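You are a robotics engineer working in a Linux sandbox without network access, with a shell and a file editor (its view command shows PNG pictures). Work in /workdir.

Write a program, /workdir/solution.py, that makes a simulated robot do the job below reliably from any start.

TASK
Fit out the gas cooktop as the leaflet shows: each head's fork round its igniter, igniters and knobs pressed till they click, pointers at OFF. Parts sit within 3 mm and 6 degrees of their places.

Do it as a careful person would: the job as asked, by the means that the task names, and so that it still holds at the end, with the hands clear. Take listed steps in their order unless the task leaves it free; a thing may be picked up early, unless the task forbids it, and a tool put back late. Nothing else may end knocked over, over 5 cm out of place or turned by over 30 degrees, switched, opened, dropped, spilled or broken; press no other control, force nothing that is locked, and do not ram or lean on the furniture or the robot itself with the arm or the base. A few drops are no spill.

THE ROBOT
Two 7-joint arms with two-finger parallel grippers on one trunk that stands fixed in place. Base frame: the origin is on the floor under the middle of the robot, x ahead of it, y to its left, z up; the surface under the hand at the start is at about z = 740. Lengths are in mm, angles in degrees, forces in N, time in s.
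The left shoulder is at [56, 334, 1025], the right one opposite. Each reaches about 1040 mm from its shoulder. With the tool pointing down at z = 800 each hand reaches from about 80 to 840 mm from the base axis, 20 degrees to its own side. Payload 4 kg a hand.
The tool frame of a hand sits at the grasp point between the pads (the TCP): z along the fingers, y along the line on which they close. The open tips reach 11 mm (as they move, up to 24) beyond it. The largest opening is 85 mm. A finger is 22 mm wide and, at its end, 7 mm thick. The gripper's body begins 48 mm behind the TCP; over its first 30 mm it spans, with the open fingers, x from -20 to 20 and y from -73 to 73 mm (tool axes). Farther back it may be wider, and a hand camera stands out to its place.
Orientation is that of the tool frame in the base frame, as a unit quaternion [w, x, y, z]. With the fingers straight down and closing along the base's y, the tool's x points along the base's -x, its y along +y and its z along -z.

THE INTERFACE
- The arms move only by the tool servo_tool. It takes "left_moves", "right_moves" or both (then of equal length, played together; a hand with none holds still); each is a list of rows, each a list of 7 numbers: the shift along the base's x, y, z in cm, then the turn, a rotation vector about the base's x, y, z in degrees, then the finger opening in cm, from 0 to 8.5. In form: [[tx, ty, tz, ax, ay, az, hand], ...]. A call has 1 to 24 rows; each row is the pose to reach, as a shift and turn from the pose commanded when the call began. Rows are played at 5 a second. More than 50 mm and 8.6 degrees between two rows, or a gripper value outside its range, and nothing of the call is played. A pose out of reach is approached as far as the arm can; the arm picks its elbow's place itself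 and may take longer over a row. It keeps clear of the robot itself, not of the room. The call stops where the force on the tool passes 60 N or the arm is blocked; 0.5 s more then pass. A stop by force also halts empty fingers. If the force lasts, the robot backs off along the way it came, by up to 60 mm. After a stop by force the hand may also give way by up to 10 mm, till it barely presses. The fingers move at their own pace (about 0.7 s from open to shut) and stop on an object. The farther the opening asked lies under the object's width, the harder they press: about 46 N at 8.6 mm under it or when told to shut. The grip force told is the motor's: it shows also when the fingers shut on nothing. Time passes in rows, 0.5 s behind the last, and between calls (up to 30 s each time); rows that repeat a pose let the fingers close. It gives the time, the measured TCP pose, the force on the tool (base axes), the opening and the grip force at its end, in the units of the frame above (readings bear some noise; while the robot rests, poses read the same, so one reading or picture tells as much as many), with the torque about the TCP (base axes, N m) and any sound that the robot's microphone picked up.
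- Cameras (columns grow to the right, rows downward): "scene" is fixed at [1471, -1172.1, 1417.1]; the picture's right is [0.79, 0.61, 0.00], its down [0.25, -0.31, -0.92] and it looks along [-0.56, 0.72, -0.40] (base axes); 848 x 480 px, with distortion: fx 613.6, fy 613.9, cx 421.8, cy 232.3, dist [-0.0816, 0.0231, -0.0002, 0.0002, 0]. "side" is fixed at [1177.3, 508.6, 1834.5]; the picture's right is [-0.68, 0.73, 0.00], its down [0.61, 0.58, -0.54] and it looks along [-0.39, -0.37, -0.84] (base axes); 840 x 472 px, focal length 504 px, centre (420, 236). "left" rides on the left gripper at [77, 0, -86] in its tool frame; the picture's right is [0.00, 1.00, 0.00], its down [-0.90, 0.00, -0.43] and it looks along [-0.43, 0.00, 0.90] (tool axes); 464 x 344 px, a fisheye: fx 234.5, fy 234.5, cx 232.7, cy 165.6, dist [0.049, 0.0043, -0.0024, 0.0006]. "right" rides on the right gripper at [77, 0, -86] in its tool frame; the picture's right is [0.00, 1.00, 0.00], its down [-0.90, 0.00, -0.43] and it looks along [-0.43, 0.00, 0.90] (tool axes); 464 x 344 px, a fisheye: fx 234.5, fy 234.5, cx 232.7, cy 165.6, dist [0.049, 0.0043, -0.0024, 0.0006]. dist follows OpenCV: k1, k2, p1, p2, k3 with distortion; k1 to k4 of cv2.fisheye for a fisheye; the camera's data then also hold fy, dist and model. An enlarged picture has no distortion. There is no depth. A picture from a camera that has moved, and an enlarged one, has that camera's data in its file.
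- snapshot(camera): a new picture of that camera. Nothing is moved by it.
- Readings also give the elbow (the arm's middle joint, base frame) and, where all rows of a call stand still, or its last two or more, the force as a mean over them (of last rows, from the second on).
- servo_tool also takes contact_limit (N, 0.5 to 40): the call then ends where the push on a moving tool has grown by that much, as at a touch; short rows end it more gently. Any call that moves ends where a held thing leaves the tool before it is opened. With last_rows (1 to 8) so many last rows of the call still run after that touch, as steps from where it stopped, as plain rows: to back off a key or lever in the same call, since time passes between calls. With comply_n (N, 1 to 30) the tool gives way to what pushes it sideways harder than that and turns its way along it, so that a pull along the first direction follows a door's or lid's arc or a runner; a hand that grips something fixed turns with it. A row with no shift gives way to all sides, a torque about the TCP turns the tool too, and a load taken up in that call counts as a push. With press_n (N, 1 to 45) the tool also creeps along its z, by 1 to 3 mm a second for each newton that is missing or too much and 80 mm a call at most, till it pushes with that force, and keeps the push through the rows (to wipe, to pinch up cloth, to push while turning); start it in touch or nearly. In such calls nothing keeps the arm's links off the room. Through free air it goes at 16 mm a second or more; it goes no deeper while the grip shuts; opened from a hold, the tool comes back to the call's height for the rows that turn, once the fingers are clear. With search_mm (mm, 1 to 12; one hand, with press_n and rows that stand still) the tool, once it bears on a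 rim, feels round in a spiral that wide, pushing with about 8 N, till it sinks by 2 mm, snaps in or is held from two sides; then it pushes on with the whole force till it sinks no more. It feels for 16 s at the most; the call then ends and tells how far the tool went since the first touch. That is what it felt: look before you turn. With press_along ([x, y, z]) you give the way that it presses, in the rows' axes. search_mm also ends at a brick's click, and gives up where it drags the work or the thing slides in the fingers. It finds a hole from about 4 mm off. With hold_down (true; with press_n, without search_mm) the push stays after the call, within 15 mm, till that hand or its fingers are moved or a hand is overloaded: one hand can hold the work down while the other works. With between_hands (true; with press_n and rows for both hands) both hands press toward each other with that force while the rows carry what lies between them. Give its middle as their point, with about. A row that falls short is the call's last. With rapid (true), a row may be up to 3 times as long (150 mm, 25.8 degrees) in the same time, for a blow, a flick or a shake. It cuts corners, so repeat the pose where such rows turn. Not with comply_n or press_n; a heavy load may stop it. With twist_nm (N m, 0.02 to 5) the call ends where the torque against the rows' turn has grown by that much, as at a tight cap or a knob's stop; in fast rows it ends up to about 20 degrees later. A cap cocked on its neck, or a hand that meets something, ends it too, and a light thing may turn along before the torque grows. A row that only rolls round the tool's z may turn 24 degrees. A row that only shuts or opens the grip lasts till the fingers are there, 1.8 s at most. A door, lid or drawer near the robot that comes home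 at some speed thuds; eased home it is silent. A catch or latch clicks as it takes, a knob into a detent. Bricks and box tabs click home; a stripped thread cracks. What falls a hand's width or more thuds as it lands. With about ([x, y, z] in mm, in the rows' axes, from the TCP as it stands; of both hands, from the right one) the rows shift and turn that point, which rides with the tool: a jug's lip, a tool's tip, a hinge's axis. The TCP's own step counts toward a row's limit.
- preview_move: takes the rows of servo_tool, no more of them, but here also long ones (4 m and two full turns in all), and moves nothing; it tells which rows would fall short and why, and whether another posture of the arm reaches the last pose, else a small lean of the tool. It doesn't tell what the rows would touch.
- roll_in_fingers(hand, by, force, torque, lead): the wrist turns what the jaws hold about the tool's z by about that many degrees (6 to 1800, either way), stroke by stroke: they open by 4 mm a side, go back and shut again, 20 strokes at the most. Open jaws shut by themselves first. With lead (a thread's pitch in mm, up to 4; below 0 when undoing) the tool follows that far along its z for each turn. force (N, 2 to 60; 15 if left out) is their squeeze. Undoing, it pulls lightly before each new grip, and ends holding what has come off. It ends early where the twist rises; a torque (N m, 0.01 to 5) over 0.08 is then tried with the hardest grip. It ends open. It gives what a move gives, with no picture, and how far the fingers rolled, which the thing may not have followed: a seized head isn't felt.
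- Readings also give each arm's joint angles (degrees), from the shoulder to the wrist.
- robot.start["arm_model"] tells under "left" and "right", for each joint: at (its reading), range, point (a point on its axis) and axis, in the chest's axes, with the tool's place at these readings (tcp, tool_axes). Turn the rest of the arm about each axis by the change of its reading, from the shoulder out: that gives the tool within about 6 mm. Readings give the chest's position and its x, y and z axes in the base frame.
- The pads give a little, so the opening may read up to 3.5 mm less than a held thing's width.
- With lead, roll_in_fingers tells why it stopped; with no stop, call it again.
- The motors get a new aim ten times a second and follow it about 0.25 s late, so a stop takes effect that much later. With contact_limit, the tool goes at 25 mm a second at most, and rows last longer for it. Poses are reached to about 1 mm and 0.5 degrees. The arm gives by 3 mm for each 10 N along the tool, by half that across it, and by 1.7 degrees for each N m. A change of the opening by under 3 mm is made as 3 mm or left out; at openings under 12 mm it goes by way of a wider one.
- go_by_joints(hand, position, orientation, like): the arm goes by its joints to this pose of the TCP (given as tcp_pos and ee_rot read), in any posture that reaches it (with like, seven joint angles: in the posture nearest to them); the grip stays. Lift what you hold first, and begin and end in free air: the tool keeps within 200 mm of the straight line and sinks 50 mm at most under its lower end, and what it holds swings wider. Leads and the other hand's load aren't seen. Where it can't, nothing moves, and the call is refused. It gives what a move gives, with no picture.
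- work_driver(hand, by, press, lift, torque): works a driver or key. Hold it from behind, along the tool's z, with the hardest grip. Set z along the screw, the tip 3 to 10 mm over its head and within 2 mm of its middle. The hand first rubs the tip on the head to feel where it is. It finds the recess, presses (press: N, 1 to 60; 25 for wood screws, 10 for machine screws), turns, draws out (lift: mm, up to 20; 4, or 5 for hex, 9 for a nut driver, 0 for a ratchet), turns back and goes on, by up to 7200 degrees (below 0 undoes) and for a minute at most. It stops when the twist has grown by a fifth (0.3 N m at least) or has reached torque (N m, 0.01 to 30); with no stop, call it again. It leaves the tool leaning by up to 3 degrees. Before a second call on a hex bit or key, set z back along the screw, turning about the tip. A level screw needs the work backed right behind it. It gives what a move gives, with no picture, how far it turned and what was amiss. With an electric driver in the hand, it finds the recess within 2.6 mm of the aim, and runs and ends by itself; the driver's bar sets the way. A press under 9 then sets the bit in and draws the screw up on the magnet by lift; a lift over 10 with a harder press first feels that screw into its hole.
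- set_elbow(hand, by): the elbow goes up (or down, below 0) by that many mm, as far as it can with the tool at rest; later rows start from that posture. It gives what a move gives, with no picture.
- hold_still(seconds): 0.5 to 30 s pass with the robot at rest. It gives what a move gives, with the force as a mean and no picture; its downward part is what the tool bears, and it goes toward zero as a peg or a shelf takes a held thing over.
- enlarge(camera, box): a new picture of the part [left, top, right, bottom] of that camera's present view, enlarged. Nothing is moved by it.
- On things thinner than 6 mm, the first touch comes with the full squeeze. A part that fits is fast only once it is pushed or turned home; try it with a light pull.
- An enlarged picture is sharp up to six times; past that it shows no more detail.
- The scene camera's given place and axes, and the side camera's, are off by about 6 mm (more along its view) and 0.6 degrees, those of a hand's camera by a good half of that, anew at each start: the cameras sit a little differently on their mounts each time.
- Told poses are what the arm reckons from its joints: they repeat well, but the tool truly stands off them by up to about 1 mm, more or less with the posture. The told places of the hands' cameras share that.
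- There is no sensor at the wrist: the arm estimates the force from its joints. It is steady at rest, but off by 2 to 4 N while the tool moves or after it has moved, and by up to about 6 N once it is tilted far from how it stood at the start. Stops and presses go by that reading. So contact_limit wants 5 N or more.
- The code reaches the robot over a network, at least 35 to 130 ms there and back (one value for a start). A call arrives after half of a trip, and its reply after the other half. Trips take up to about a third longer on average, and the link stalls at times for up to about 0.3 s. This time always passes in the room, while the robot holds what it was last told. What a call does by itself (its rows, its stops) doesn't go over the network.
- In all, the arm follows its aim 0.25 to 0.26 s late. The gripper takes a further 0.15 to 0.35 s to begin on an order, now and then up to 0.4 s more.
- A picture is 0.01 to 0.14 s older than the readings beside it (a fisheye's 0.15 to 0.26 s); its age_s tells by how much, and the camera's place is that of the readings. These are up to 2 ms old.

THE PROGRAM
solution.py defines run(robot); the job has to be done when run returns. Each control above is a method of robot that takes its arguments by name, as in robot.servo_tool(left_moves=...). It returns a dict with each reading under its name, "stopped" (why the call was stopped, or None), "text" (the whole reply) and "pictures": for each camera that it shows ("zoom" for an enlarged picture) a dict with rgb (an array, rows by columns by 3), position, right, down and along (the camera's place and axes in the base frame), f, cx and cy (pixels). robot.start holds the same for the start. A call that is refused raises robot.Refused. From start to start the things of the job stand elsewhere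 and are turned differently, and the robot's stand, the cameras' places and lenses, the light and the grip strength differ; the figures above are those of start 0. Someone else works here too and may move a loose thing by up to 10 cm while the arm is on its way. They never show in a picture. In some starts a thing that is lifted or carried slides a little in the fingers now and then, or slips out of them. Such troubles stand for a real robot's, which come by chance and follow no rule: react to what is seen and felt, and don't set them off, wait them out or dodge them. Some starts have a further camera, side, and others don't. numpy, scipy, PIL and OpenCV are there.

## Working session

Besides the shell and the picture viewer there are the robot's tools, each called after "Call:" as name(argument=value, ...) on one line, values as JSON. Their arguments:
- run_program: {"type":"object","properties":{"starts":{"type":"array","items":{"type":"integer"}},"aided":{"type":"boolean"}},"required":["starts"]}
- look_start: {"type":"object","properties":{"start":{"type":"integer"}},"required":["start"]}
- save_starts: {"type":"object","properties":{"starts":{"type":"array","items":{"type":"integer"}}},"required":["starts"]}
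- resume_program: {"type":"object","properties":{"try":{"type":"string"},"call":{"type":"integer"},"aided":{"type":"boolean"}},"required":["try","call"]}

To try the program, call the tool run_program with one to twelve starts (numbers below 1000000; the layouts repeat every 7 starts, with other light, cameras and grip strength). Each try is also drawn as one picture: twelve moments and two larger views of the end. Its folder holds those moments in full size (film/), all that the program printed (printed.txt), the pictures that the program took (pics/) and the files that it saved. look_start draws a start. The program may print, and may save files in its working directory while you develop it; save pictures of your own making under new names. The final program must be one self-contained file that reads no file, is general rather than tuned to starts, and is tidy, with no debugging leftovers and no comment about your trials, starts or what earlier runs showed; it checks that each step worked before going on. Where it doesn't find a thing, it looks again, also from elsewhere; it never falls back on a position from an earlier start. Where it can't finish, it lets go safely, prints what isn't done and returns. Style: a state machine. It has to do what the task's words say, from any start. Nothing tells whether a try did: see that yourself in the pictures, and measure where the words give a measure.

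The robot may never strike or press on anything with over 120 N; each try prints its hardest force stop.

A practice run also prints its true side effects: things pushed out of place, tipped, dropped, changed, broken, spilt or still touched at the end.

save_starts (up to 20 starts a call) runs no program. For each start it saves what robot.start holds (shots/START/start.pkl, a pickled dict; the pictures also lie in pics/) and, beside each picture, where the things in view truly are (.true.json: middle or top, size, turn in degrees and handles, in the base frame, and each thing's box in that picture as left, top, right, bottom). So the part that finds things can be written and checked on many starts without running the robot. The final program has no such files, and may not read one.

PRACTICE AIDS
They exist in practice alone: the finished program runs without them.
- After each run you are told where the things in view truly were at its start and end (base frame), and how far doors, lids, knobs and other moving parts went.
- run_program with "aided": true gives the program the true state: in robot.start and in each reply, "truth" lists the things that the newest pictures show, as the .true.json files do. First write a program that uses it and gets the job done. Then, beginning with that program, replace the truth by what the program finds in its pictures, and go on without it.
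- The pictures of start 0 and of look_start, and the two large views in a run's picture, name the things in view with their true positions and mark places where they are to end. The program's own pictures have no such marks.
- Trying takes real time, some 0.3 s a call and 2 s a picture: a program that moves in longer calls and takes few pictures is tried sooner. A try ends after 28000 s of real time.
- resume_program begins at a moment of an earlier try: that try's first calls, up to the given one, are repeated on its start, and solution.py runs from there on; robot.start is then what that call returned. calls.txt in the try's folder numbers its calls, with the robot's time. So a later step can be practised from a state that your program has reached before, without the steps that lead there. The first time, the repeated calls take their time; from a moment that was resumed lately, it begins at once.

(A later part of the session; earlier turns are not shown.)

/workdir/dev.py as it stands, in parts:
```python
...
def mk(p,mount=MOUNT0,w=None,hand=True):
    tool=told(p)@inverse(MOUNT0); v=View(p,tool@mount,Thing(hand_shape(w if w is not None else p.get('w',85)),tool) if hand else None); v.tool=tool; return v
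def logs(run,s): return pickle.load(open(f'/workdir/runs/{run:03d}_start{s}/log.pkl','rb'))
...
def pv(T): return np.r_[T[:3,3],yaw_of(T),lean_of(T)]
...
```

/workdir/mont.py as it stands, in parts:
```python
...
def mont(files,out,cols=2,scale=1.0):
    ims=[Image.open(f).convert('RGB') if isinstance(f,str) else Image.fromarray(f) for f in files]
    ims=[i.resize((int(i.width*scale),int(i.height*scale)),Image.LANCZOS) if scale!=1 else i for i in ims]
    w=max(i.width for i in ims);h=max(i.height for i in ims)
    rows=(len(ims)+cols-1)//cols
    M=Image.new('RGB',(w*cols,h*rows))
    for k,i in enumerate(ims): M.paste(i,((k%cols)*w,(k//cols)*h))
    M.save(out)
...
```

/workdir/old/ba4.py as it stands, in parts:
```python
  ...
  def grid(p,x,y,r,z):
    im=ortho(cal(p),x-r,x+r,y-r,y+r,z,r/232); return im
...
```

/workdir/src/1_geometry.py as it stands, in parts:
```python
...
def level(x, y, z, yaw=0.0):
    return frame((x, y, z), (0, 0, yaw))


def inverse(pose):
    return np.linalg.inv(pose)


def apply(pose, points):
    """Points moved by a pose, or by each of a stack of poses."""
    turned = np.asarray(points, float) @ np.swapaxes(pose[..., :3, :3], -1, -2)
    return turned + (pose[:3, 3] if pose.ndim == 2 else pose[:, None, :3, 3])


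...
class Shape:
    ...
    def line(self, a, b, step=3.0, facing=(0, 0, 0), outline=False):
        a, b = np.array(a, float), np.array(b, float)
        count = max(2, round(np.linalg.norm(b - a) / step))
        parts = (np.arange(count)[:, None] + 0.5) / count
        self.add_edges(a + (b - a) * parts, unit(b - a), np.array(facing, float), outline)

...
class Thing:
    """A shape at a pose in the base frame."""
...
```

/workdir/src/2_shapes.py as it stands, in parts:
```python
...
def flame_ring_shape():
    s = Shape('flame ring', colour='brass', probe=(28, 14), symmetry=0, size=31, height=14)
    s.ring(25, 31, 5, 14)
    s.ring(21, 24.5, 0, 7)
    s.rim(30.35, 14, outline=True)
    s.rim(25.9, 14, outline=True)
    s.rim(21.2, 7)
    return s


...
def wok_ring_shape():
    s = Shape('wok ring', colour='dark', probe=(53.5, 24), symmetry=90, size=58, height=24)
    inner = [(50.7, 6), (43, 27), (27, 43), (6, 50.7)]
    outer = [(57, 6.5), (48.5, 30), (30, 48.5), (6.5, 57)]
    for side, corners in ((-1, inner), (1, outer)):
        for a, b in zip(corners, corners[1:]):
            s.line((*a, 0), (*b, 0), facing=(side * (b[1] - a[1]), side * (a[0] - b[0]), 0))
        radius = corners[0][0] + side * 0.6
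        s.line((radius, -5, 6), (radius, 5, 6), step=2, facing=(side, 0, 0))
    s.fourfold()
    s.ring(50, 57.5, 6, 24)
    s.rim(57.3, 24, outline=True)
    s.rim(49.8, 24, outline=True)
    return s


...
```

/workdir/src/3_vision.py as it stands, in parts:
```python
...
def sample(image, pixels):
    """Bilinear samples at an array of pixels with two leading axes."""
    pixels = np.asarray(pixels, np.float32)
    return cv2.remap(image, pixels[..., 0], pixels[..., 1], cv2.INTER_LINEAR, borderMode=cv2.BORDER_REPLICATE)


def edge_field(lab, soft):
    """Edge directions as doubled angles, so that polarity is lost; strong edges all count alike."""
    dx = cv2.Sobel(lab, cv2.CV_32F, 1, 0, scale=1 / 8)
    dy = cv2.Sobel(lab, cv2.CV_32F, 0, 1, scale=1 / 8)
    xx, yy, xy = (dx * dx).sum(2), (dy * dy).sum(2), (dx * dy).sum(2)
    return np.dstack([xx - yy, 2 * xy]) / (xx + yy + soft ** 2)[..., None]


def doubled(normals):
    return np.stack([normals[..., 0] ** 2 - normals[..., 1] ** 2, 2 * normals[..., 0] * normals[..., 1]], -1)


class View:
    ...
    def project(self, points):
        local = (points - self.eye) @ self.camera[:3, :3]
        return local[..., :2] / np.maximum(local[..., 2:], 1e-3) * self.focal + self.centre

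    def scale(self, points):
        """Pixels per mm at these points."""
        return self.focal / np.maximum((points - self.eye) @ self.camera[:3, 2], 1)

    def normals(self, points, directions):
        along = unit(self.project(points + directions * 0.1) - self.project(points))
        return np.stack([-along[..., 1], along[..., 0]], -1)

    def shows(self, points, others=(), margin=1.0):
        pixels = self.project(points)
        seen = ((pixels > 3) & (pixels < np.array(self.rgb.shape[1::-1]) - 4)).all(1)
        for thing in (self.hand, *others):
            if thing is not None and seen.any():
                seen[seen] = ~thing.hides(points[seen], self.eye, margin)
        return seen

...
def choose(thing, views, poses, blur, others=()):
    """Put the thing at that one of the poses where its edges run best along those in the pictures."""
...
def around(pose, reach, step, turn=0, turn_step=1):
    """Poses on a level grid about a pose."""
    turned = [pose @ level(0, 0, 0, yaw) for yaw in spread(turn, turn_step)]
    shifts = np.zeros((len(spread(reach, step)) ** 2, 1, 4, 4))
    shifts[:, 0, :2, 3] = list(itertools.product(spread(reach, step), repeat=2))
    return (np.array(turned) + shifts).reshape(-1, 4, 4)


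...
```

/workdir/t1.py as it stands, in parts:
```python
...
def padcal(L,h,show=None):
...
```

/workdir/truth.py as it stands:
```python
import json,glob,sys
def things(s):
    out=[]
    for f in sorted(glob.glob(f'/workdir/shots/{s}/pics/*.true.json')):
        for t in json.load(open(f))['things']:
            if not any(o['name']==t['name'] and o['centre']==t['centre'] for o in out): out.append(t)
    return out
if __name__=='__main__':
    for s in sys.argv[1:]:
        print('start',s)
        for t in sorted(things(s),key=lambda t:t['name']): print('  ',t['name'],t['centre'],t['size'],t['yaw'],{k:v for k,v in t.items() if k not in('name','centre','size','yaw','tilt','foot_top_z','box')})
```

```bash
cd /workdir && cat src/3_vision.py dev.py t1.py t2.py lib0.py
```

```text
# ---------------------------------------------------------------- vision

def sample(image, pixels):
    """Bilinear samples at an array of pixels with two leading axes."""
    pixels = np.asarray(pixels, np.float32)
    return cv2.remap(image, pixels[..., 0], pixels[..., 1], cv2.INTER_LINEAR, borderMode=cv2.BORDER_REPLICATE)


def edge_field(lab, soft):
    """Edge directions as doubled angles, so that polarity is lost; strong edges all count alike."""
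    dx = cv2.Sobel(lab, cv2.CV_32F, 1, 0, scale=1 / 8)
    dy = cv2.Sobel(lab, cv2.CV_32F, 0, 1, scale=1 / 8)
    xx, yy, xy = (dx * dx).sum(2), (dy * dy).sum(2), (dx * dy).sum(2)
    return np.dstack([xx - yy, 2 * xy]) / (xx + yy + soft ** 2)[..., None]


def doubled(normals):
    return np.stack([normals[..., 0] ** 2 - normals[..., 1] ** 2, 2 * normals[..., 0] * normals[..., 1]], -1)


class View:
    """An enlarged picture (a pinhole image), the camera's pose and the hand that stands in its way."""

    def __init__(self, picture, camera, hand):
        self.rgb = np.asarray(picture['rgb'], np.float32) / 255
        self.lab = cv2.GaussianBlur(cv2.cvtColor(self.rgb, cv2.COLOR_RGB2Lab), (0, 0), 1.0)
        self.focal, self.centre = picture['f'], np.array([picture['cx'], picture['cy']]) - 0.5
        self.camera, self.eye, self.hand = camera, camera[:3, 3], hand

    def project(self, points):
        local = (points - self.eye) @ self.camera[:3, :3]
        return local[..., :2] / np.maximum(local[..., 2:], 1e-3) * self.focal + self.centre

    def scale(self, points):
        """Pixels per mm at these points."""
        return self.focal / np.maximum((points - self.eye) @ self.camera[:3, 2], 1)

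    def normals(self, points, directions):
        along = unit(self.project(points + directions * 0.1) - self.project(points))
        return np.stack([-along[..., 1], along[..., 0]], -1)

    def shows(self, points, others=(), margin=1.0):
        pixels = self.project(points)
        seen = ((pixels > 3) & (pixels < np.array(self.rgb.shape[1::-1]) - 4)).all(1)
        for thing in (self.hand, *others):
            if thing is not None and seen.any():
                seen[seen] = ~thing.hides(points[seen], self.eye, margin)
        return seen

    def edges(self, thing, others=()):
        """The edge points of a thing that this view shows, in the thing's frame."""
        edges = thing.shape.edges
        eye = apply(inverse(thing.pose), self.eye)
        edges = edges[((eye - edges[:, :3]) * edges[:, 6:9]).sum(1) >= 0]
        edges = edges[self.shows(apply(thing.pose, edges[:, :3]), others)]
        return edges[~thing.shape.hides(edges[:, :3], eye, -0.6)]

    def find_edges(self, pixels, normals, window):
        """Offset along each normal to the likeliest edge within `window` pixels, and its strength."""
        reach = int(np.ceil(window.max() * 2)) + 2
        steps = np.arange(-reach, reach + 1) / 2
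        line = pixels[:, None] + normals[:, None] * steps[:, None]
        along = normals[:, None, ::-1] * [1, -1]
        profile = sum(sample(self.lab, line + along * k) for k in (-1.5, 0, 1.5)) / 3
        slope = np.linalg.norm(profile[:, 2:] - profile[:, :-2], axis=2)
        before, peak, after, steps = slope[:, :-2], slope[:, 1:-1], slope[:, 2:], steps[2:-2]
        score = peak / (peak + 2) * np.exp(-(steps / window[:, None]) ** 2)
        score[(peak < before) | (peak < after) | (np.abs(steps) > window[:, None])] = 0
        best = np.arange(len(pixels)), score.argmax(1)
        bend = np.minimum(before[best] - 2 * peak[best] + after[best], -1e-6)
        offset = steps[best[1]] + np.clip((before[best] - after[best]) / bend / 4, -0.25, 0.25)
        return offset, peak[best] * (score[best] > 0)

    def colour(self, thing):
        """Median brightness and saturation on top of a part, or None if that is out of sight."""
        radius, z = thing.shape.probe
        angles = np.radians(np.arange(0, 360, 90 if thing.shape is GRATE else 30))
        points = apply(thing.pose, np.c_[radius * np.cos(angles), radius * np.sin(angles), z + 0 * angles])
        points = points[self.shows(points)]
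        if not len(points):
            return None
        rgb = np.median(sample(self.rgb, self.project(points)[None])[0], axis=0)
        return rgb.max(), 1 - rgb.min() / max(rgb.max(), 0.15)


def measure(thing, views, others, window):
    """For each edge point in view: where it is, how a shift moves it across the edge in the picture,
    how far off the edge was found (mm), the edge's strength and the size of a pixel (mm)."""
    rows = [np.zeros((0, 9))]
    for view in views:
        edges = view.edges(thing, others)
        if len(edges):
            points = apply(thing.pose, edges[:, :3])
            normals = view.normals(points, edges[:, 3:6] @ thing.pose[:3, :3].T)
            pixels, scale = view.project(points), view.scale(points)
            offset, strength = view.find_edges(pixels, normals, np.maximum(window * scale, 2))
            moves = [((view.project(points + axis * 0.1) - pixels) * normals).sum(1) * 10 for axis in np.eye(3)]
            rows.append(np.c_[points, np.transpose(moves / scale), offset / scale, strength, 1 / scale])
    return np.vstack(rows)


def fit(thing, views, sigma, others=(), axes=None, windows=(1.6, 1.0, 0.6)):
    """Pull a thing's edges onto those in the pictures and return the share of them that match.

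    sigma: how well its pose is known along and about `axes` (its own place with base axes by default)."""
    axes = frame(thing.pose[:3, 3]) if axes is None else axes
    start, change = inverse(axes) @ thing.pose, np.zeros(6)
    for window in windows:
        rows = measure(thing, views, others, window)
        if len(rows) < 8:
            return 0.0
        moves, (offset, strength, pixel) = rows[:, 3:6] @ axes[:3, :3], rows[:, 6:].T
        slopes = np.c_[moves, np.radians(np.cross(apply(inverse(axes), rows[:, :3]), moves))]
        noise = np.hypot(0.08, 0.35 * pixel)
        trust = (strength / (strength + 1.5)) ** 2 * min(1, 25 / len(rows)) / noise ** 2
        prior, step = np.asarray(sigma, float) ** -2, np.zeros(6)
        for _ in range(5):
            weight = trust / (1 + ((offset - slopes @ step) / np.maximum(window / 3, noise)) ** 2)
            normal = slopes.T @ (slopes * weight[:, None]) + np.diag(prior)
            step = np.linalg.solve(normal, slopes.T @ (weight * offset) - prior * change)
        change = change + step
        thing.pose = axes @ frame(change[:3], change[3:]) @ start
    return np.mean((strength > 0.8) & (np.abs(offset - slopes @ step) < np.hypot(0.3, 0.8 * pixel)))


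def choose(thing, views, poses, blur, others=()):
    """Put the thing at that one of the poses where its edges run best along those in the pictures."""
    poses, score = np.array(poses), 0
    for view in views:
        edges = view.edges(thing, others)
        edges = edges[::1 + len(edges) // 250]
        if len(edges):
            points = apply(poses, edges[:, :3])
            normals = view.normals(points, edges[:, 3:6] @ np.swapaxes(poses[:, :3, :3], 1, 2))
            width = blur * np.median(view.scale(points[0]))
            field = cv2.GaussianBlur(edge_field(view.lab, 1.5), (0, 0), max(width, 0.5))
            score = score + (sample(field, view.project(points)) * doubled(normals)).sum((1, 2))
    if np.any(score):
        thing.pose = poses[np.argmax(score)]


def spread(reach, step):
    return np.arange(-round(reach / step), round(reach / step) + 1) * step


def around(pose, reach, step, turn=0, turn_step=1):
    """Poses on a level grid about a pose."""
    turned = [pose @ level(0, 0, 0, yaw) for yaw in spread(turn, turn_step)]
    shifts = np.zeros((len(spread(reach, step)) ** 2, 1, 4, 4))
    shifts[:, 0, :2, 3] = list(itertools.product(spread(reach, step), repeat=2))
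    return (np.array(turned) + shifts).reshape(-1, 4, 4)


class Plan:
    """The edges that some views show of a level rectangle, looked at from straight above."""

    def __init__(self, views, low, high, step):
        self.views, self.low, self.step, self.layers = views, np.array(low, float), step, {}
        self.grid = np.dstack(np.meshgrid(np.arange(low[0], high[0], step), np.arange(low[1], high[1], step)))

    def layer(self, z):
        if z not in self.layers:
            points = np.dstack([self.grid, np.full(self.grid.shape[:2], z)])
            field, total = 0, 1e-9
            for view in self.views:
                coarse = points[::4, ::4]
                seen = view.shows(coarse.reshape(-1, 3)).reshape(coarse.shape[:2]).astype(np.float32)
                seen = cv2.resize(seen, points.shape[1::-1]) > 0.99
                weight = seen * unit(view.eye - points)[..., 2] ** 8
                shrink = self.step * np.median(view.scale(coarse))
                lab = cv2.GaussianBlur(view.lab, (0, 0), shrink / 2) if shrink > 2 else view.lab
                field = field + edge_field(sample(lab, view.project(points)), 2.5) * weight[..., None]
                total = total + weight
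            self.layers[z] = (field / total[..., None]).astype(np.float32)
        return self.layers[z]

    def matches(self, shape, z, yaws, count):
        """The best `count` places for a shape that stands at height z, as (score, pose)."""
        edges = shape.edges[shape.edges[:, 9] > 0]
        half = int(np.hypot(*edges[:, :2].T).max() / self.step) + 2
        scores = []
        for yaw in yaws:
            turn, score = level(0, 0, 0, yaw), 0
            for height in np.unique(edges[:, 2]):
                rows = edges[edges[:, 2] == height]
                cells = np.round(apply(turn, rows[:, :3])[:, :2] / self.step).astype(int) + half
                kernel = np.zeros((2 * half + 1, 2 * half + 1, 2), np.float32)
                np.add.at(kernel, (cells[:, 1], cells[:, 0]), -doubled(apply(turn, rows[:, 3:6])))
                layer = self.layer(round(z + height))
                for k in range(2):
                    score = score + cv2.filter2D(layer[..., k], -1, kernel[..., k], borderType=cv2.BORDER_CONSTANT)
            scores.append(score / len(edges))
        best, which, found = np.max(scores, 0), np.argmax(scores, 0), []
        for _ in range(count):
            row, column = np.unravel_index(best.argmax(), best.shape)
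            found.append((best[row, column], level(*self.grid[row, column], z, yaws[which[row, column]])))
            cv2.circle(best, (int(column), int(row)), max(half // 2, 6), -1, -1)
        return found


import glob,pickle,sys,time
import numpy as np, cv2
exec(''.join(open(f).read() for f in sorted(glob.glob('/workdir/src/[1-3]*.py'))))
from mont import mont
from truth import things
np.set_printoptions(precision=2,suppress=True,linewidth=200)
MOUNT0=frame((77,0,-85.5)); a=np.radians(25.5); MOUNT0[:3,:3]=np.array([[0,1,0],[-np.cos(a),0,-np.sin(a)],[-np.sin(a),0,np.cos(a)]]).T
def told(p):
    R=np.array([p['right'],p['down'],p['along']],float).T; u,_,vt=np.linalg.svd(R); T=np.eye(4); T[:3,:3]=u@vt; T[:3,3]=p['position']; return T
def mk(p,mount=MOUNT0,w=None,hand=True):
    tool=told(p)@inverse(MOUNT0); v=View(p,tool@mount,Thing(hand_shape(w if w is not None else p.get('w',85)),tool) if hand else None); v.tool=tool; return v
def logs(run,s): return pickle.load(open(f'/workdir/runs/{run:03d}_start{s}/log.pkl','rb'))
def overlay(view,ths,others=(),k=2,window=.8,crop=None):
    im=cv2.resize((np.clip(view.rgb,0,1)**.8*255).astype(np.uint8),None,fx=k,fy=k,interpolation=cv2.INTER_CUBIC)
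    for t in ths:
        rows=measure(t,[view],[o for o in others if o is not t],window)
        for r,uv in zip(rows,view.project(rows[:,:3])):
            ok=r[7]>.8 and abs(r[6])<np.hypot(.3,.8*r[8])
            cv2.circle(im,tuple(np.round(((uv+.5)*k-.5)*16).astype(int)),int(16*1.0),(0,255,0) if ok else (255,0,255),-1,cv2.LINE_AA,4)
    return im
def pv(T): return np.r_[T[:3,3],yaw_of(T),lean_of(T)]
def six(T): return np.r_[T[:3,3],Rotation.from_matrix(T[:3,:3]).as_rotvec(degrees=True)]
from dev import *
def padcal(L,h,show=None):
    ps=[p for p in L if p['hand']==h and p['name'] in('padL','padR')]
    vs=[mk(p,hand=False) for p in ps]; tool=vs[0].tool; t=Thing(hand_shape(ps[0]['w']),tool.copy())
    sh=np.zeros((11**3,4,4)); sh[:,:3,3]=list(itertools.product(spread(10,2),repeat=3))
    choose(t,vs,t.pose+sh,1.2)
    fit(t,vs,(4,4,4,.01,.01,.01),axes=t.pose.copy(),windows=(2,1.2))
    q=fit(t,vs,(4,4,4,.35,.35,.35),axes=t.pose.copy(),windows=(.8,.5))
    if show is not None: show+=[overlay(x,[t],k=3)[100:1150,(400 if i==0 else 480):][:,:640] for i,x in enumerate(vs)]
    return inverse(t.pose)@vs[0].camera,q
def find_cooktop(views,z=784):
    plan=Plan(views,(350,-350),(1000,350),3)
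    c=plan.matches(COOKTOP,z,np.arange(60,120,1.5),1)[0]
    t=Thing(COOKTOP,c[1]); fit(t,views,(5,5,8,.01,.01,2),windows=(5,3,2)); return t,c[0]
if __name__=='__main__':
  ims=[]; R=[]
  for s in range(12):
    L=logs(7,s); tr=[t for t in things(s) if t['name']=='gas cooktop'][0]
    for h in ('left','right'):
        M,q=padcal(L,h,ims); d=six(M@inverse(MOUNT0)); d[:3]=M[:3,3]-MOUNT0[:3,3]
        vs=[mk(p,M) for p in L if p['hand']==h and p['name']=='top']; t0=time.time()
        t,sc=find_cooktop(vs[:1]); t1=time.time()-t0; out=[]
        for v in vs:
            u=Thing(COOKTOP,t.pose.copy()); fit(u,[v],(3,3,3,.01,.01,1),windows=(4,2.5,1.5)); qq=fit(u,[v],(3,3,3,.5,.5,1)); 
            e=u.pose[:3,3]-[*tr['centre'][:2],784]; n=u.pose[:3,2]; out+=[*e,np.degrees(n[0]),np.degrees(n[1]),yaw_of(u.pose)-tr['yaw'],qq]
        R.append(np.r_[d,out]); print(s,h[0],'%.2f'%q,d,'%.2f %.1fs'%(sc,t1),np.array(out[:7]))
  R=np.array(R)
  for k in (0,1): print(R[k::2].mean(0)[:6],R[k::2].std(0)[:6]); print(R[k::2,6:].mean(0).reshape(3,7)); print(R[k::2,6:].std(0).reshape(3,7))
  mont(ims[:2]+[overlay(vs[0],[t])],'v/a.png',3,.7)
from dev import *
from t1 import padcal
def pad(opening,th,skip=()):
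    s=Shape('hand'); half,tip=opening/2,tip_reach(opening); g=[]
    for side in (-1,1):
        L=[((11,side*(half+th[0]),tip-33),(11,side*(half+th[0]),tip-5),2),((11,side*(half+th[1]),tip-33),(11,side*(half+th[1]),tip-5),2),
           ((-th[2],side*half,tip-25),(-th[2],side*half,tip-6),2),((-5,side*half,tip+th[3]),(5,side*half,tip+th[3]),1.5),
           ((11-th[4],side*(half+2),tip-th[4]),(11-th[4],side*(half+5.5),tip-th[4]),.7),((11,side*(half+2),tip-th[5]),(11,side*(half+5.5),tip-th[5]),.7),
           ((th[6],side*(half+2),tip-th[5]),(th[6],side*(half+5.5),tip-th[5]),.7)]
        for i,(a,b,st) in enumerate(L):
            if i not in skip: s.line(a,b,st,outline=i)
    return s
th=np.array([1.2,6.3,11,0,1.3,37,7.])
D=[]
for s in range(0,12):
    L=logs(7,s)
    for h in ('left','right'):
        M,_=padcal(L,h); ps=[p for p in L if p['hand']==h and p['name'] in('padL','padR','pads')]
        D.append([[(mk(p,MOUNT0,hand=False),p['w']) for p in ps if p['w']>20],inverse(M@inverse(MOUNT0))@frame((0,0,.8))])
def rows(vs,C,th,win):
    out=[]
    for v,w in vs:
        sh=pad(w,th); pose=v.tool@C; P=apply(pose,sh.edges[:,:3]); ok=v.shows(P); e=sh.edges[ok]; P=P[ok]
        n=v.normals(P,e[:,3:6]@pose[:3,:3].T); uv=v.project(P); sc=v.scale(P); off,st=v.find_edges(uv,n,np.maximum(win*sc,2))
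        J=[((v.project(apply(pose@frame(d[:3]*.1,d[3:]*.1),e[:,:3]))-uv)*n).sum(1)*10/sc for d in np.eye(6)]
        K=[((v.project(apply(pose,pad(w,th+d*.1).edges[ok,:3]))-uv)*n).sum(1)*10/sc for d in np.eye(7)]
        out.append(np.c_[np.transpose(J),np.transpose(K),off/sc,st,e[:,9],np.full(len(e),w)])
    return np.vstack(out)
for win in (1.2,1.,.8,.6,.5,.4):
    N=len(D); H=np.zeros((6*N+7,)*2); b=np.zeros(6*N+7); A=[]
    for i,(vs,C) in enumerate(D):
        r=rows(vs,C,th,win); A.append(r); w=(r[:,14]/(r[:,14]+1.5))**2/(1+(r[:,13]/(win/2.5))**2)/.1**2*.2; idx=np.r_[6*i:6*i+6,6*N:6*N+7]
        H[np.ix_(idx,idx)]+=r[:,:13].T@(r[:,:13]*w[:,None]); b[idx]+=r[:,:13].T@(w*r[:,13])
        pr=np.array([10,10,10,.3,.3,.3])**-2.; H[idx[:6],idx[:6]]+=pr; b[idx[:6]]-=pr*six(C)
    H[6*N:,6*N:]+=np.diag([1,1,1e6,1e6,1,1,1]); x=np.linalg.solve(H,b); th+=x[6*N:]
    for i in range(N): D[i][1]=D[i][1]@frame(x[6*i:6*i+3],x[6*i+3:6*i+6])
    A=np.vstack(A); print(th)
for w in (85,40):
  print(w,[(k,round(np.median(A[(A[:,15]==k)&(abs(A[:,16]-w)<3),13]),2),round(np.median(abs(A[(A[:,15]==k)&(abs(A[:,16]-w)<3),13])),2),round(np.median(A[(A[:,15]==k)&(abs(A[:,16]-w)<3),14]),1)) for k in range(7)])
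S=np.array([six(C) for _,C in D]); print(S.mean(0),S.std(0))
import numpy as np, cv2, time, pickle
from scipy.spatial.transform import Rotation as Rot
def tool(head,tilt):
    h,t=np.radians([head,tilt])
    z=np.array([np.sin(t)*np.cos(h),np.sin(t)*np.sin(h),-np.cos(t)]); x=np.array([np.cos(t)*np.cos(h),np.cos(t)*np.sin(h),np.sin(t)])
    return np.stack([x,np.cross(z,x),z],1)
def cam_of(p):
    R=np.array([p['right'],p['down'],p['along']],float)
    u,_,vt=np.linalg.svd(R); return u@vt,np.array(p['position'],float)
def fish(q):
    k=[0.049,0.0043,-0.0024,0.0006]
    r=np.hypot(q[:,0],q[:,1]); th=np.arctan2(r,q[:,2])
    d=th*(1+k[0]*th**2+k[1]*th**4+k[2]*th**6+k[3]*th**8)/np.maximum(r,1e-9)
    return np.c_[234.5*q[:,0]*d+232.7,234.5*q[:,1]*d+165.6]
class Rig:
    def __init__(s,robot):
        s.r=robot; s.last=robot.start; s.open={'left':8.5,'right':8.5}; s.n=0; s.log=[]
    def pose(s,h):
        q=s.last[h+'_ee_rot']; return np.array(s.last[h+'_tcp_pos']),Rot.from_quat([q[1],q[2],q[3],q[0]]).as_matrix()
    def call(s,h,rows,verbose=False,**kw):
        t=time.time()
        r=s.r.servo_tool(**{h+'_moves':[[float(v) for v in row] for row in rows]},**kw); s.last=r
        s.say(h,rows,kw,r,t)
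        if verbose: print(r["text"], list(r))
        return r
    def say(s,h,rows,kw,r,t,verbose=False):
        if 0: print("servo",h,len(rows),kw,'t',r['t'],'pos',r[h+'_tcp_pos'],'F',r[h+'_ft_force'],'M',r[h+'_moment'],'w',r[h+'_gripper_width'],r[h+'_grip_force'],'q',r[h+'_joint angles'],'stop',r['stopped'],list(r.get('pictures',{})),'real %.1f'%(time.time()-t))
        if verbose: print(r['text'], list(r))
        return r
    def roll(s,h,deg):
        n=int(np.ceil(abs(deg)/20)); z=s.pose(h)[1][:,2]
        s.call(h,[[0,0,0,*(z*deg*(i+1)/n),s.open[h]] for i in range(n)])
    def goto(s,h,p,R,step=40,**kw):
        p0,R0=s.pose(h); d=np.array(p,float)-p0; w=Rot.from_matrix(R@R0.T).as_rotvec(degrees=True)
        n=int(max(1,np.ceil(np.linalg.norm(d)/step),np.ceil(np.linalg.norm(w)/8)))
        while n>0:
            m=min(n,23)
            rows=[[*(d*(i+1)/n/10),*(w*(i+1)/n),s.open[h]] for i in range(m)]
            if m==n and 'contact_limit' not in kw: rows.append(rows[-1])
            r=s.call(h,rows,**kw); d=d*(1-m/n); w=w*(1-m/n); n-=m
        p1,R1=s.pose(h)
        return r
    def grip(s,h,mm):
        s.open[h]=mm/10; return s.call(h,[[0,0,0,0,0,0,mm/10]])
    def flip(s,h):
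        p,R=s.pose(h); s.goto(h,[p[0]+60,p[1],max(p[2],1080)],R)
        q7=s.last[h+'_joint angles'][6]; sg=1 if h=='left' else -1
        s.roll(h,-180*sg*np.sign(q7))
    def cam(s,h):
        p,R=s.pose(h); Rc=np.array([[0,1,0],[-0.902,0,-0.4316],[-0.4316,0,0.902]])@R.T
        return Rc,p+R@np.array([77,0,-85.5])
    def zoom(s,h,X,rad,name=None):
        Rc,c=s.cam(h); q=Rc@(np.array(X,float)-c); uv=fish(q[None])[0]; r=234.5*rad/np.linalg.norm(q)
        box=[int(max(0,uv[0]-r)),int(max(0,uv[1]-r)),int(min(464,uv[0]+r)),int(min(344,uv[1]+r))]
        t=time.time(); o=s.r.enlarge(camera=h,box=box); p=o['pictures']['zoom']
        if 0: print("zoom",name,box,p['f'],p['cx'],p['cy'],p['rgb'].shape,'real %.1f'%(time.time()-t))
        p=dict(p); p['tcp']=s.pose(h); p['hand']=h; p['name']=name; s.log.append(p); return p
    def view(s,h,X,head,tilt,dist):
        R=tool(head,tilt); a=R@np.array([-0.28,0,0.96]); c=np.array(X,float)-a*dist
        s.goto(h,c-R@np.array([77,0,-85.5]),R)
    def save(s): pickle.dump(s.log,open('log.pkl','wb'))
def truth(robot):
    out={}
    for t in robot.start['truth']['things'] if isinstance(robot.start['truth'],dict) else robot.start['truth']:
        out.setdefault(t['name'],[]).append(t)
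    return out
def unit(v): return v/np.linalg.norm(v)
def turn(v): return Rot.from_rotvec(v).as_matrix()
class Chain:
    def __init__(s,m,chest,side):
        s.at=np.radians(m['at']); s.rng=np.radians(m['range']); s.P=np.array(m['point'])+chest; s.A=np.array([unit(np.array(a)) for a in m['axis']])
        s.tcp=np.array(m['tcp'])+chest; s.R=np.array(m['tool_axes']).T; s.side=side
    def fk(s,q):
        R=np.eye(3); t=np.zeros(3); P=[]; A=[]; Rs=Rot.from_rotvec(s.A*(q-s.at)[:,None]).as_matrix()
        for i in range(7):
            P.append(R@s.P[i]+t); A.append(R@s.A[i]); t=t+R@(s.P[i]-Rs[i]@s.P[i]); R=R@Rs[i]
        return R@s.tcp+t,R@s.R,np.array(P),np.array(A)
    def ik(s,p,R,swivel=15):
        w=p-309.5*R[:,2]; sh=s.P[1]; u=unit(w-sh); out=unit(np.cross([0,0,1.],u)); up=np.cross(u,out)
        a=np.radians(swivel)*s.side; n=np.cos(a)*out-np.sin(a)*up
        q=np.radians([-s.side*np.degrees(np.arctan2(u[1],u[0])),35,0,80,0,60,0])
        for it in range(60):
            t,B,P,A=s.fk(q); e=np.r_[p-t,300*Rot.from_matrix(R@B.T).as_rotvec(),-(P[3]-sh)@n]
            if np.abs(e).max()<.05: break
            J=np.vstack([np.cross(A,t-P).T,300*A.T,np.r_[np.cross(A[:3],P[3]-P[:3])@n,0,0,0,0]])
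            d=np.linalg.solve(J.T@J+25*np.eye(7),J.T@e); q=q+d*min(1,.5/np.abs(d).max())
        q=(q+np.pi)%(2*np.pi)-np.pi
        return np.degrees(q),np.abs(e).max()
def jgo(g,h,p,R,swivel=15):
    c=Chain(g.r.start['arm_model'][h],np.array(g.r.start['chest position']),1 if h=='left' else -1)
    q,e=c.ik(np.array(p,float),R,swivel); x=Rot.from_matrix(R).as_quat(); t=time.time()
    r=g.r.go_by_joints(hand=h,position=[float(v) for v in p],orientation=[float(x[3]),*map(float,x[:3])],like=[float(v) for v in q]); g.last=r
    print('ik',q.round(0),round(e,2)); g.say(h,[],'joints',r,t); p1,R1=g.pose(h)
```

```bash
cd /workdir && cat t.py t5.py t3.py truth.py mont.py; ls runs; ls runs/008_start0 runs/008_start0/film | head -40; cat runs/008_start0/calls.txt | head -20
```

```text
def run(robot):
    g=Rig(robot); T=truth(robot)
    def still(t=0.5): g.last=robot.hold_still(seconds=t)
    def keep(h,p,name):
        p=dict(p); p['tcp']=g.pose(h); p['hand']=h; p['name']=name; p['w']=g.last[h+'_gripper_width']; g.log.append(p)
    def tile(h,box,name): keep(h,robot.enlarge(camera=h,box=box)['pictures']['zoom'],name)
    def flip(h,p,R):
        x=Rot.from_matrix(R).as_quat()
        g.last=robot.go_by_joints(hand=h,position=p,orientation=[float(x[3]),*map(float,x[:3])],like=[-22,26,-27,69,12,87,-3])
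    c=T['gas cooktop'][0]; a=np.radians(c['yaw'])
    def W(x,y): return [c['centre'][0]+x*np.cos(a)-y*np.sin(a),c['centre'][1]+x*np.sin(a)+y*np.cos(a),790]
    things=[(n,t['centre'],max(t['size'])*(.8 if 'grate' in n else .68)+3) for n in T for t in T[n] if n!='gas cooktop']
    things+=[('cooktop',W(105,110),66),('cooktop',W(105,-90),60),('cooktop',W(-105,75),70),('cooktop',W(10,5),45),('cooktop',W(-80,-160),55),('cooktop',W(105,-57),20),('cooktop',W(-47,-160),20)]
    def shoot(h):
        Rc,cc=g.cam(h)
        for n,X,r in things:
            q=Rc@(np.array(X)-cc); d=np.array(X)-cc
            if q[2]>0 and np.hypot(d[0],d[1])<-d[2]*.85:
                uv=fish(q[None])[0]
                if 50<uv[0]<414 and 35<uv[1]<(235 if abs(uv[0]-232)<50 else 185): p=g.zoom(h,X,r,n); p['w']=85; p['at']=X
    try:
        for h,s in (('left',1),('right',-1)):
            p,R=g.pose(h)
            if p[2]<1070: g.goto(h,[p[0],p[1],1080],R)
            flip(h,[540,s*430,1060],tool(0,10))
        for h,s in (('left',1),('right',-1)):
            still(); tile(h,[90,180,210,300],'padL'); tile(h,[255,180,375,300],'padR')
            if s>0: P=[(540,430,0),(540,290,0),(680,240,0),(800,260,0),(820,400,0),(720,360,0),(700,480,0),(690,620,0),(590,570,0),(600,420,0),(640,150,30),(760,110,30),(680,30,30),(540,60,30),(560,200,30)]
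            else: P=[(500,-430,0),(480,-300,0),(620,-250,0),(780,-240,0),(790,-370,0),(780,-520,0),(650,-380,0),(760,-120,30),(800,-20,30),(640,-80,30),(520,-150,30)]
            for x,y,dz in P:
                g.goto(h,[x,s*abs(y),850+dz],tool(0,20 if x<770 else 28)); still(); shoot(h)
            g.goto(h,[540,s*430,1060],tool(0,10))
        print(len(g.log))
    finally: g.save()
from dev import *
M=pickle.load(open('v/M1.pkl','rb')); A,B,C,D=[logs(k,1) for k in (3,4,5,6)]
def hp(x,y,yaw): return level(x,y,740,yaw)@level(0,-8.5,0)
S=[(IGNITER,level(785,275,746.5),[B[0],A[0]]),(KNOB,level(786,337,740,92),[A[2],B[1]]),(FLAME_RING,level(693,380,740),[A[1],A[3],B[2]]),(CAPS['medium'],level(608,322,740),[A[4]]),
 (HEADS['medium'],hp(682,-275,87),[A[12],B[20]]),(HEADS['small'],hp(581,-260,95),[A[13]]),(HEADS['large'],hp(805,-306,78),[A[14]])]
S2=[(WOK_RING,level(664,495,740,85),[A[5],A[6],B[3]]),(GRATE,level(450,458,740,90),[A[7],B[16]]),(GRATE,level(769,-488,740,79),[B[17]])]
if __name__=='__main__':
 for SS,out in ((S,'v/a.png'),(S2,'v/b.png')):
  ims=[]
  for sh,pose,ps in SS:
    for p in ps:
        v=mk(p,M[p['hand']]); t=Thing(sh,pose.copy()); choose(t,[v],around(pose,4,.5),.3); q=fit(t,[v],(2,2,1,.1,.1,2)); print(sh.name,'%.2f'%q,pv(t.pose)-pv(pose))
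        c=v.project(apply(t.pose,(0,0,sh.height/2))); r=max(sh.size,13)*1.15*v.scale(t.pose[:3,3]); k=(240 if SS is S else 320)/r
        im=overlay(v,[t],k=k); n=480 if SS is S else 640; ims.append(cv2.getRectSubPix(im,(n,n),tuple((c+.5)*k)))
  mont(ims,out,4 if SS is S else 3)
from dev import *
from t1 import padcal,find_cooktop
SH=[GRATE,WOK_RING,RACK,*HEADS.values(),*CAPS.values(),FLAME_RING,KNOB,IGNITER]
TN={'grate':'pan grate','knob':'burner knob',**{k+' head':k+' burner head' for k in BURNERS},**{k+' cap':k+' burner cap' for k in BURNERS}}
res={s.name:[[],[]] for s in SH}; T=0
for s in range(12):
    L=logs(7,s); tr=things(s)
    for h,sg in (('left',1),('right',-1)):
        M,q=padcal(L,h); vs=[mk(p,M) for p in L if p['hand']==h and p['name']=='side'][:2]
        ck,_=find_cooktop([mk(p,M) for p in L if p['hand']==h and p['name']=='top'][:1]); z=ck.pose[2,3]-44
        t0=time.time(); plan=Plan(vs,(300,min(sg*190,sg*680)),(1050,max(sg*190,sg*680)),1.5)
        for sh in SH:
            yaws=np.arange(0,sh.symmetry,3) if sh in(GRATE,RACK) else [90]
            for sc,pose in plan.matches(sh,z,yaws,5):
                t=Thing(sh,pose)
                if sh.symmetry and len(yaws)==1: choose(t,vs,around(pose,0,1,sh.symmetry/2,2),.8,[ck])
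                q=fit(t,vs,(3,3,1,.01,.01,3),[ck],windows=(2.5,1.5,1))
                c=[c for c in (v.colour(t) for v in vs) if c]; c=np.mean(c,0) if c else (-1,-1)
                cen=apply(t.pose,(0,8.5 if 'head' in sh.name else 0,0))
                T_=[x for x in tr if x['name']==TN.get(sh.name,sh.name)]+([dict(centre=[695,275],yaw=90)] if sh is IGNITER else [dict(centre=[740,275],yaw=0)] if sh is RACK else [])
                d=[np.hypot(*(cen[:2]-x['centre'][:2])) for x in T_]; x=T_[np.argmin(d)]
                ok=int(min(d)<8); res[sh.name][ok].append([sc,q,*c,min(d),wrap(yaw_of(t.pose)-x['yaw'],sh.symmetry or 1e-9),s,*t.pose[:2,3]])
        T+=time.time()-t0
print(T/24)
pickle.dump(res,open('v/res.pkl','wb'))
for n,(F,G) in res.items():
    F,G=np.array(F),np.array(G); print(n,len(G),'min',G.min(0)[:6],'max',G.max(0)[:6]); print('   false',F[np.argsort(-F[:,0]*F[:,1])[:(16 if n=='knob' else 3)]])
import json,glob,sys
def things(s):
    out=[]
    for f in sorted(glob.glob(f'/workdir/shots/{s}/pics/*.true.json')):
        for t in json.load(open(f))['things']:
            if not any(o['name']==t['name'] and o['centre']==t['centre'] for o in out): out.append(t)
    return out
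if __name__=='__main__':
    for s in sys.argv[1:]:
        print('start',s)
        for t in sorted(things(s),key=lambda t:t['name']): print('  ',t['name'],t['centre'],t['size'],t['yaw'],{k:v for k,v in t.items() if k not in('name','centre','size','yaw','tilt','foot_top_z','box')})
import sys, numpy as np
from PIL import Image
def mont(files,out,cols=2,scale=1.0):
    ims=[Image.open(f).convert('RGB') if isinstance(f,str) else Image.fromarray(f) for f in files]
    ims=[i.resize((int(i.width*scale),int(i.height*scale)),Image.LANCZOS) if scale!=1 else i for i in ims]
    w=max(i.width for i in ims);h=max(i.height for i in ims)
    rows=(len(ims)+cols-1)//cols
    M=Image.new('RGB',(w*cols,h*rows))
    for k,i in enumerate(ims): M.paste(i,((k%cols)*w,(k//cols)*h))
    M.save(out)
if __name__=='__main__':
    mont(sys.argv[4:],sys.argv[1],int(sys.argv[2]),float(sys.argv[3]))
002_start6
003_start1
004_start1
005_start1
006_start1
007_start0
007_start1
007_start10
007_start11
007_start2
007_start3
007_start4
007_start5
007_start6
007_start7
007_start8
007_start9
008_start0
008_start4
runs/008_start0:
calls.txt
film
film.png
log.pkl
pics
printed.txt
solution.py

runs/008_start0/film:
00_0s.png
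01_16s.png
02_21s.png
03_32s.png
04_38s.png
05_50s.png
06_55s.png
07_67s.png
08_73s.png
09_85s.png
10_92s.png
11_99s.png
1 8.0 s go_by_joints
2 15.7 s go_by_joints
3 16.8 s hold_still
4 16.8 s enlarge
5 16.9 s enlarge
6 18.8 s servo_tool
7 19.9 s hold_still
8 19.9 s enlarge
9 21.4 s servo_tool
10 22.5 s hold_still
11 22.5 s enlarge
12 24.2 s servo_tool
13 25.3 s hold_still
14 25.3 s enlarge
15 25.4 s enlarge
16 25.4 s enlarge
17 27.0 s servo_tool
18 28.0 s hold_still
19 28.1 s enlarge
20 28.1 s enlarge
```

View /workdir/start0/pics/000_side.png

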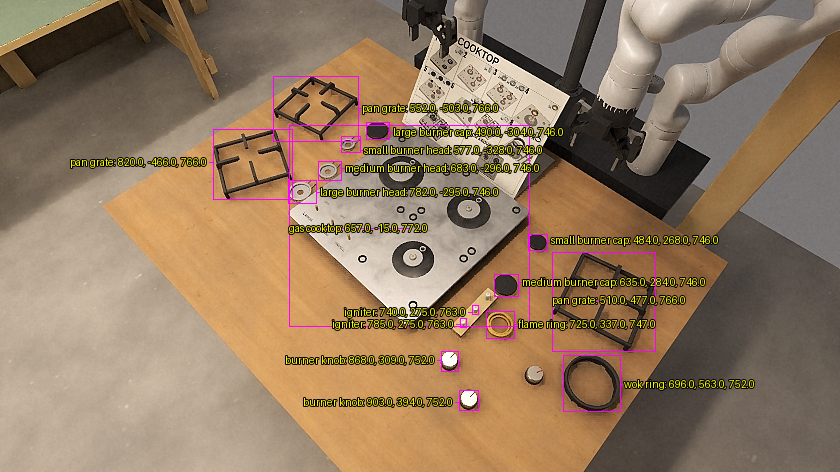

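View /workdir/start0/pics/000_scene.png

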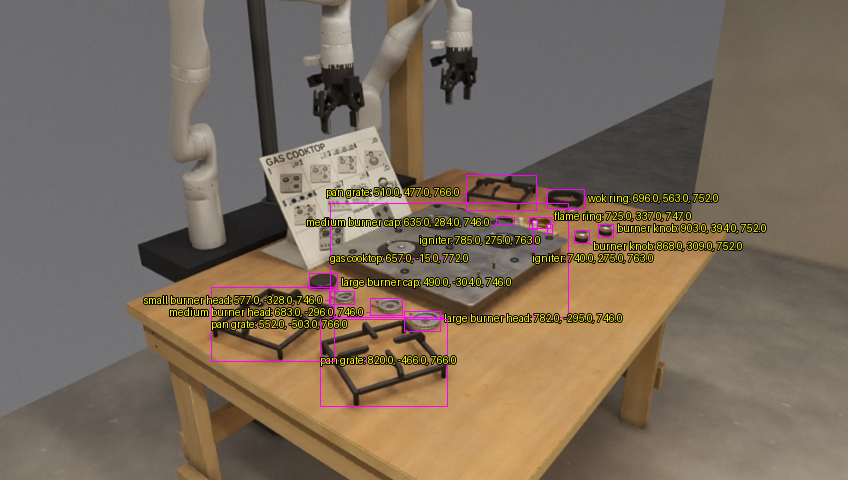

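```bash
cd /workdir && cat > t6.py <<'E'
from dev import *
from t1 import padcal
import matplotlib; matplotlib.use('Agg'); import matplotlib.pyplot as plt
TN={'pan grate':GRATE,'burner knob':KNOB,'wok ring':WOK_RING,'flame ring':FLAME_RING,'igniter':IGNITER,**{k+' burner head':HEADS[k] for k in BURNERS},**{k+' burner cap':CAPS[k] for k in BURNERS}}
def instances(verbose=False):
  out=[]
  for s in (0,4):
    L=logs(8,s); M={h:padcal(L,h)[0] for h in ('left','right')}; tr=things(s)
    for t in tr:
        if t['name']=='gas cooktop':
            for h in M:
                vs=[mk(p,M[h]) for p in L if p['name']=='cooktop' and p['hand']==h]
                th=Thing(COOKTOP,level(*t['centre'][:2],784.5,t['yaw'])); p0=th.pose.copy(); q=fit(th,vs,(2,2,2,.2,.2,.3),windows=(2,1.5,1,.6))
                if verbose: print('cooktop',h,len(vs),'%.2f'%q,pv(th.pose)-pv(p0))
                out.append((th,vs))
            continue
        sh=TN[t['name']]; ps=[p for p in L if p['name']==t['name'] and np.hypot(*(np.array(p['at'][:2])-t['centre'][:2]))<3]
        if not ps: continue
        vs=[mk(p,M[p['hand']]) for p in ps]
        pose=level(*t['centre'][:2],746.5 if sh is IGNITER else 740,t['yaw'])@level(0,-8.5 if 'head' in sh.name else 0,0)
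        th=Thing(sh,pose.copy()); choose(th,vs,around(pose,3,.5),.3); q=fit(th,vs,(2,2,2,.1,.1,2))
        if verbose: print(sh.name,len(vs),'%.2f'%q,pv(th.pose)-pv(pose))
        out.append((th,vs))
  return out
def sweep(items,rs,zs,at=(0,0),perview=True):
    A=np.linspace(0,2*np.pi,72,endpoint=False); acc=np.zeros((3,len(zs),len(rs))); cnt=np.zeros(3)
    for th,vs in items:
        for v in vs:
            c=apply(th.pose,(*at,zs.mean()))
            if not v.shows(c[None])[0] or v.scale(c)<2: continue
            t=Thing(th.shape,th.pose.copy())
            if perview: fit(t,[v],(.4,.4,.01,.01,.01,.01),windows=(.6,))
            F=edge_field(v.lab,2.5); R,Z,AA=np.meshgrid(rs,zs,A)
            P=apply(t.pose,np.stack([R*np.cos(AA)+at[0],R*np.sin(AA)+at[1],Z],-1).reshape(-1,3)); D=np.stack([-np.sin(AA),np.cos(AA),0*AA],-1).reshape(-1,3)@t.pose[:3,:3].T
            n=v.normals(P,D); uv=v.project(P); sc=(sample(F,uv.reshape(len(zs),-1,2))*doubled(n).reshape(len(zs),-1,2)).sum(-1).reshape(len(zs),len(rs),-1)
            e=apply(inverse(t.pose),v.eye)[:2]-at; cs=np.cos(A-np.arctan2(e[1],e[0])); ok=v.shows(P.reshape(len(zs),len(rs),-1,3)[len(zs)//2,-1])
            for k,m in enumerate((cs>.2,cs<-.2,cs>-2)):
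                acc[k]+=sc[...,m&ok].sum(-1); cnt[k]+=(m&ok).sum()
    return acc/np.maximum(cnt,1)[:,None,None]
def show(jobs,out):
    fig,ax=plt.subplots(len(jobs),3,figsize=(19,4.2*len(jobs)),squeeze=False)
    for a,(name,items,r0,r1,z0,z1,at) in zip(ax,jobs):
        rs=np.arange(r0,r1,.1); zs=np.arange(z0,z1,.25); S=sweep(items,rs,zs,at)
        for k in range(3):
            a[k].imshow(S[k],origin='lower',extent=(r0-.05,r1-.05,z0-.125,z1-.125),aspect='auto',vmin=0,vmax=.9,cmap='magma'); a[k].set_title(name+' '+('near','far','all')[k]); a[k].grid(alpha=.25)
        from scipy.ndimage import maximum_filter
        pk=np.argwhere((S[2]==maximum_filter(S[2],(13,9)))&(S[2]>.3)); print(name,[(round(rs[j],1),round(zs[i],2),round(S[2][i,j],2)) for i,j in pk])
    plt.tight_layout(); plt.savefig(out,dpi=75)
if __name__=='__main__':
    I=instances(True); of=lambda sh:[i for i in I if i[0].shape is sh]
    show([('igniter',of(IGNITER),.2,9,0,37,(0,0)),('knob',of(KNOB),12,22,-3,29,(0,0)),('flame',of(FLAME_RING),17,34,-3,18,(0,0)),('headL',of(HEADS['large']),5,34,-3,16,(0,0))],'v/a.png')
    show([('capM',of(CAPS['medium']),18,31,-3,17,(0,0)),('wok',of(WOK_RING),46,61,-3,28,(0,0)),('burnerM',of(COOKTOP),2,33,-3,18,(105,110)),('socket',of(COOKTOP),1,11,-3,15,(105,-57))],'v/b.png')
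E
time python3 t6.py 2>&1 | sed 's/np.float64//g'
```

```text
Traceback (most recent call last):
  File "/workdir/t6.py", line 3, in <module>
    import matplotlib; matplotlib.use('Agg'); import matplotlib.pyplot as plt
    ^^^^^^^^^^^^^^^^^
ModuleNotFoundError: No module named 'matplotlib'
real	0m0.783s
user	0m0.693s
sys	0m0.109s
```

```bash
cd /workdir && python3 - <<'E'
s=open('t6.py').read()
s=s.replace("import matplotlib; matplotlib.use('Agg'); import matplotlib.pyplot as plt\n","")
a=s.index("def show("); b=s.index("if __name__")
s=s[:a]+'''def show(jobs,out):
    ims=[]
    for (name,items,r0,r1,z0,z1,at) in jobs:
        rs=np.arange(r0,r1,.1); zs=np.arange(z0,z1,.25); S=sweep(items,rs,zs,at); W,H=500,300
        for k in range(3):
            im=cv2.applyColorMap(cv2.resize((np.clip(S[k]/.9,0,1)[::-1]*255).astype(np.uint8),(W,H)),cv2.COLORMAP_MAGMA)[...,::-1].copy()
            for r in range(int(np.ceil(r0)),int(r1),2 if r1-r0>12 else 1):
                x=int((r-r0+.05)/(r1-r0)*W); cv2.line(im,(x,H-6),(x,H),(0,255,0)); cv2.putText(im,str(r),(x-6,H-8),0,.35,(0,255,0))
            for z in range(0,int(z1),4):
                y=int(H-(z-z0+.125)/(z1-z0)*H); cv2.line(im,(0,y),(6,y),(0,255,0)); cv2.putText(im,str(z),(8,y+4),0,.35,(0,255,0))
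            cv2.putText(im,name+' '+('near','far','all')[k],(200,14),0,.45,(0,255,255)); ims.append(im)
        from scipy.ndimage import maximum_filter
        pk=np.argwhere((S[2]==maximum_filter(S[2],(13,9)))&(S[2]>.3)); print(name,[(round(rs[j],1),round(zs[i],2),round(S[2][i,j],2)) for i,j in pk])
    mont(ims,out,3)
'''+s[b:]
open('t6.py','w').write(s)
E
time python3 t6.py 2>&1 | sed 's/np.float64//g'
```

```text
cooktop left 11 0.85 [-1.12 -0.17  0.61  0.28  0.11]
cooktop right 5 0.61 [ 0.25  0.17  1.87 -0.33  0.06]
large head 2 0.59 [-1.08  0.73  0.61  1.74  0.01]
large cap 1 0.55 [-0.92  0.81  0.34 -0.    0.  ]
grate 2 0.92 [-1.21  0.71  0.18 -0.32  0.01]
medium head 3 0.69 [-0.11  1.02  0.99  1.63  0.01]
medium cap 4 0.56 [-1.    0.   -0.98 -0.    0.03]
grate 1 0.99 [-0.45  0.7  -0.15  0.28  0.02]
small head 3 0.66 [-0.61  0.51  0.2  -0.76  0.02]
flame ring 6 0.71 [-1.09 -0.43 -1.08  0.    0.01]
wok ring 3 0.46 [-0.58 -0.17 -0.45 -0.    0.  ]
igniter 5 0.81 [-0.72 -0.23  0.49 -0.    0.01]
knob 2 0.95 [-0.63  0.1  -0.67 -0.04  0.01]
igniter 3 0.80 [-0.7  -0.29  0.41 -0.    0.  ]
knob 2 0.98 [-0.63 -0.24 -0.78  0.06  0.03]
cooktop left 13 0.85 [-0.94  0.36  0.72  0.17  0.08]
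cooktop right 7 0.73 [-0.85 -0.78  1.37  0.48  0.18]
large head 2 0.62 [-0.04 -1.18  0.52 -0.38  0.03]
large cap 1 0.49 [-0.7  -0.16  0.19  0.    0.01]
grate 1 0.97 [-0.64 -1.24 -0.4  -0.27  0.02]
medium head 3 0.69 [-0.57 -0.59  0.75 -1.1   0.01]
medium cap 4 0.60 [ 0.03  0.72 -0.7   0.    0.01]
grate 1 0.82 [-0.89 -0.79  0.08 -0.09  0.01]
small head 3 0.54 [ 0.25 -0.96  0.46 -0.32  0.  ]
flame ring 3 0.66 [-0.46  0.6  -0.55  0.    0.03]
wok ring 3 0.46 [-1.01  0.7   0.42 -0.03  0.02]
igniter 5 0.73 [-0.41  0.82  0.98  0.    0.01]
knob 3 0.83 [-0.61  1.32 -0.64 -0.16  0.02]
igniter 3 0.73 [-0.51  0.76  0.53  0.    0.01]
knob 2 0.89 [-0.35  1.21 -0.8  -0.34  0.03]
igniter [((6.2), (26.75), (0.82)), ((1.2), (32.25), (0.43))]
knob [((19.0), (13.5), (0.41)), ((17.6), (14.25), (0.44)), ((18.4), (18.5), (0.39)), ((17.5), (23.25), (0.54)), ((16.0), (24.75), (0.85))]
flame [((28.1), (-2.75), (0.4)), ((26.7), (-0.75), (0.42)), ((29.8), (0.0), (0.37)), ((19.6), (0.75), (0.57)), ((28.5), (1.5), (0.35)), ((25.1), (5.75), (0.57)), ((30.9), (6.0), (0.5)), ((19.9), (7.5), (0.87)), ((23.4), (7.75), (0.8)), ((24.8), (13.0), (0.72)), ((26.0), (14.0), (0.78)), ((30.4), (14.0), (0.79))]
headL [((27.5), (-1.5), (0.44)), ((25.7), (1.75), (0.47)), ((30.7), (3.5), (0.42)), ((30.0), (4.25), (0.43)), ((8.9), (5.0), (0.89)), ((31.3), (5.0), (0.42)), ((30.6), (5.75), (0.42)), ((28.4), (6.25), (0.45)), ((23.6), (7.0), (0.45)), ((29.1), (7.75), (0.46)), ((32.2), (9.25), (0.48)), ((24.8), (11.25), (0.54)), ((30.6), (11.75), (0.84)), ((26.0), (12.0), (0.73)), ((27.7), (15.75), (0.4))]
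capM [((27.9), (11.5), (0.81)), ((26.5), (13.25), (0.74))]
wok [((49.9), (1.25), (0.54)), ((58.3), (7.0), (0.32)), ((60.7), (11.75), (0.31)), ((58.3), (16.0), (0.33)), ((50.6), (21.25), (0.59)), ((57.5), (23.75), (0.81)), ((53.6), (24.25), (0.36))]
burnerM [((5.2), (5.5), (0.33)), ((28.0), (8.25), (0.93)), ((8.8), (9.5), (0.82)), ((3.2), (13.75), (0.9)), ((6.5), (13.75), (0.86))]
socket [((7.4), (0.25), (0.39)), ((7.9), (3.25), (0.38)), ((4.3), (8.25), (0.85)), ((7.5), (8.75), (0.89)), ((5.6), (9.5), (0.83)), ((6.9), (9.5), (0.86))]
real	0m25.251s
user	0m40.189s
sys	0m2.340s
```

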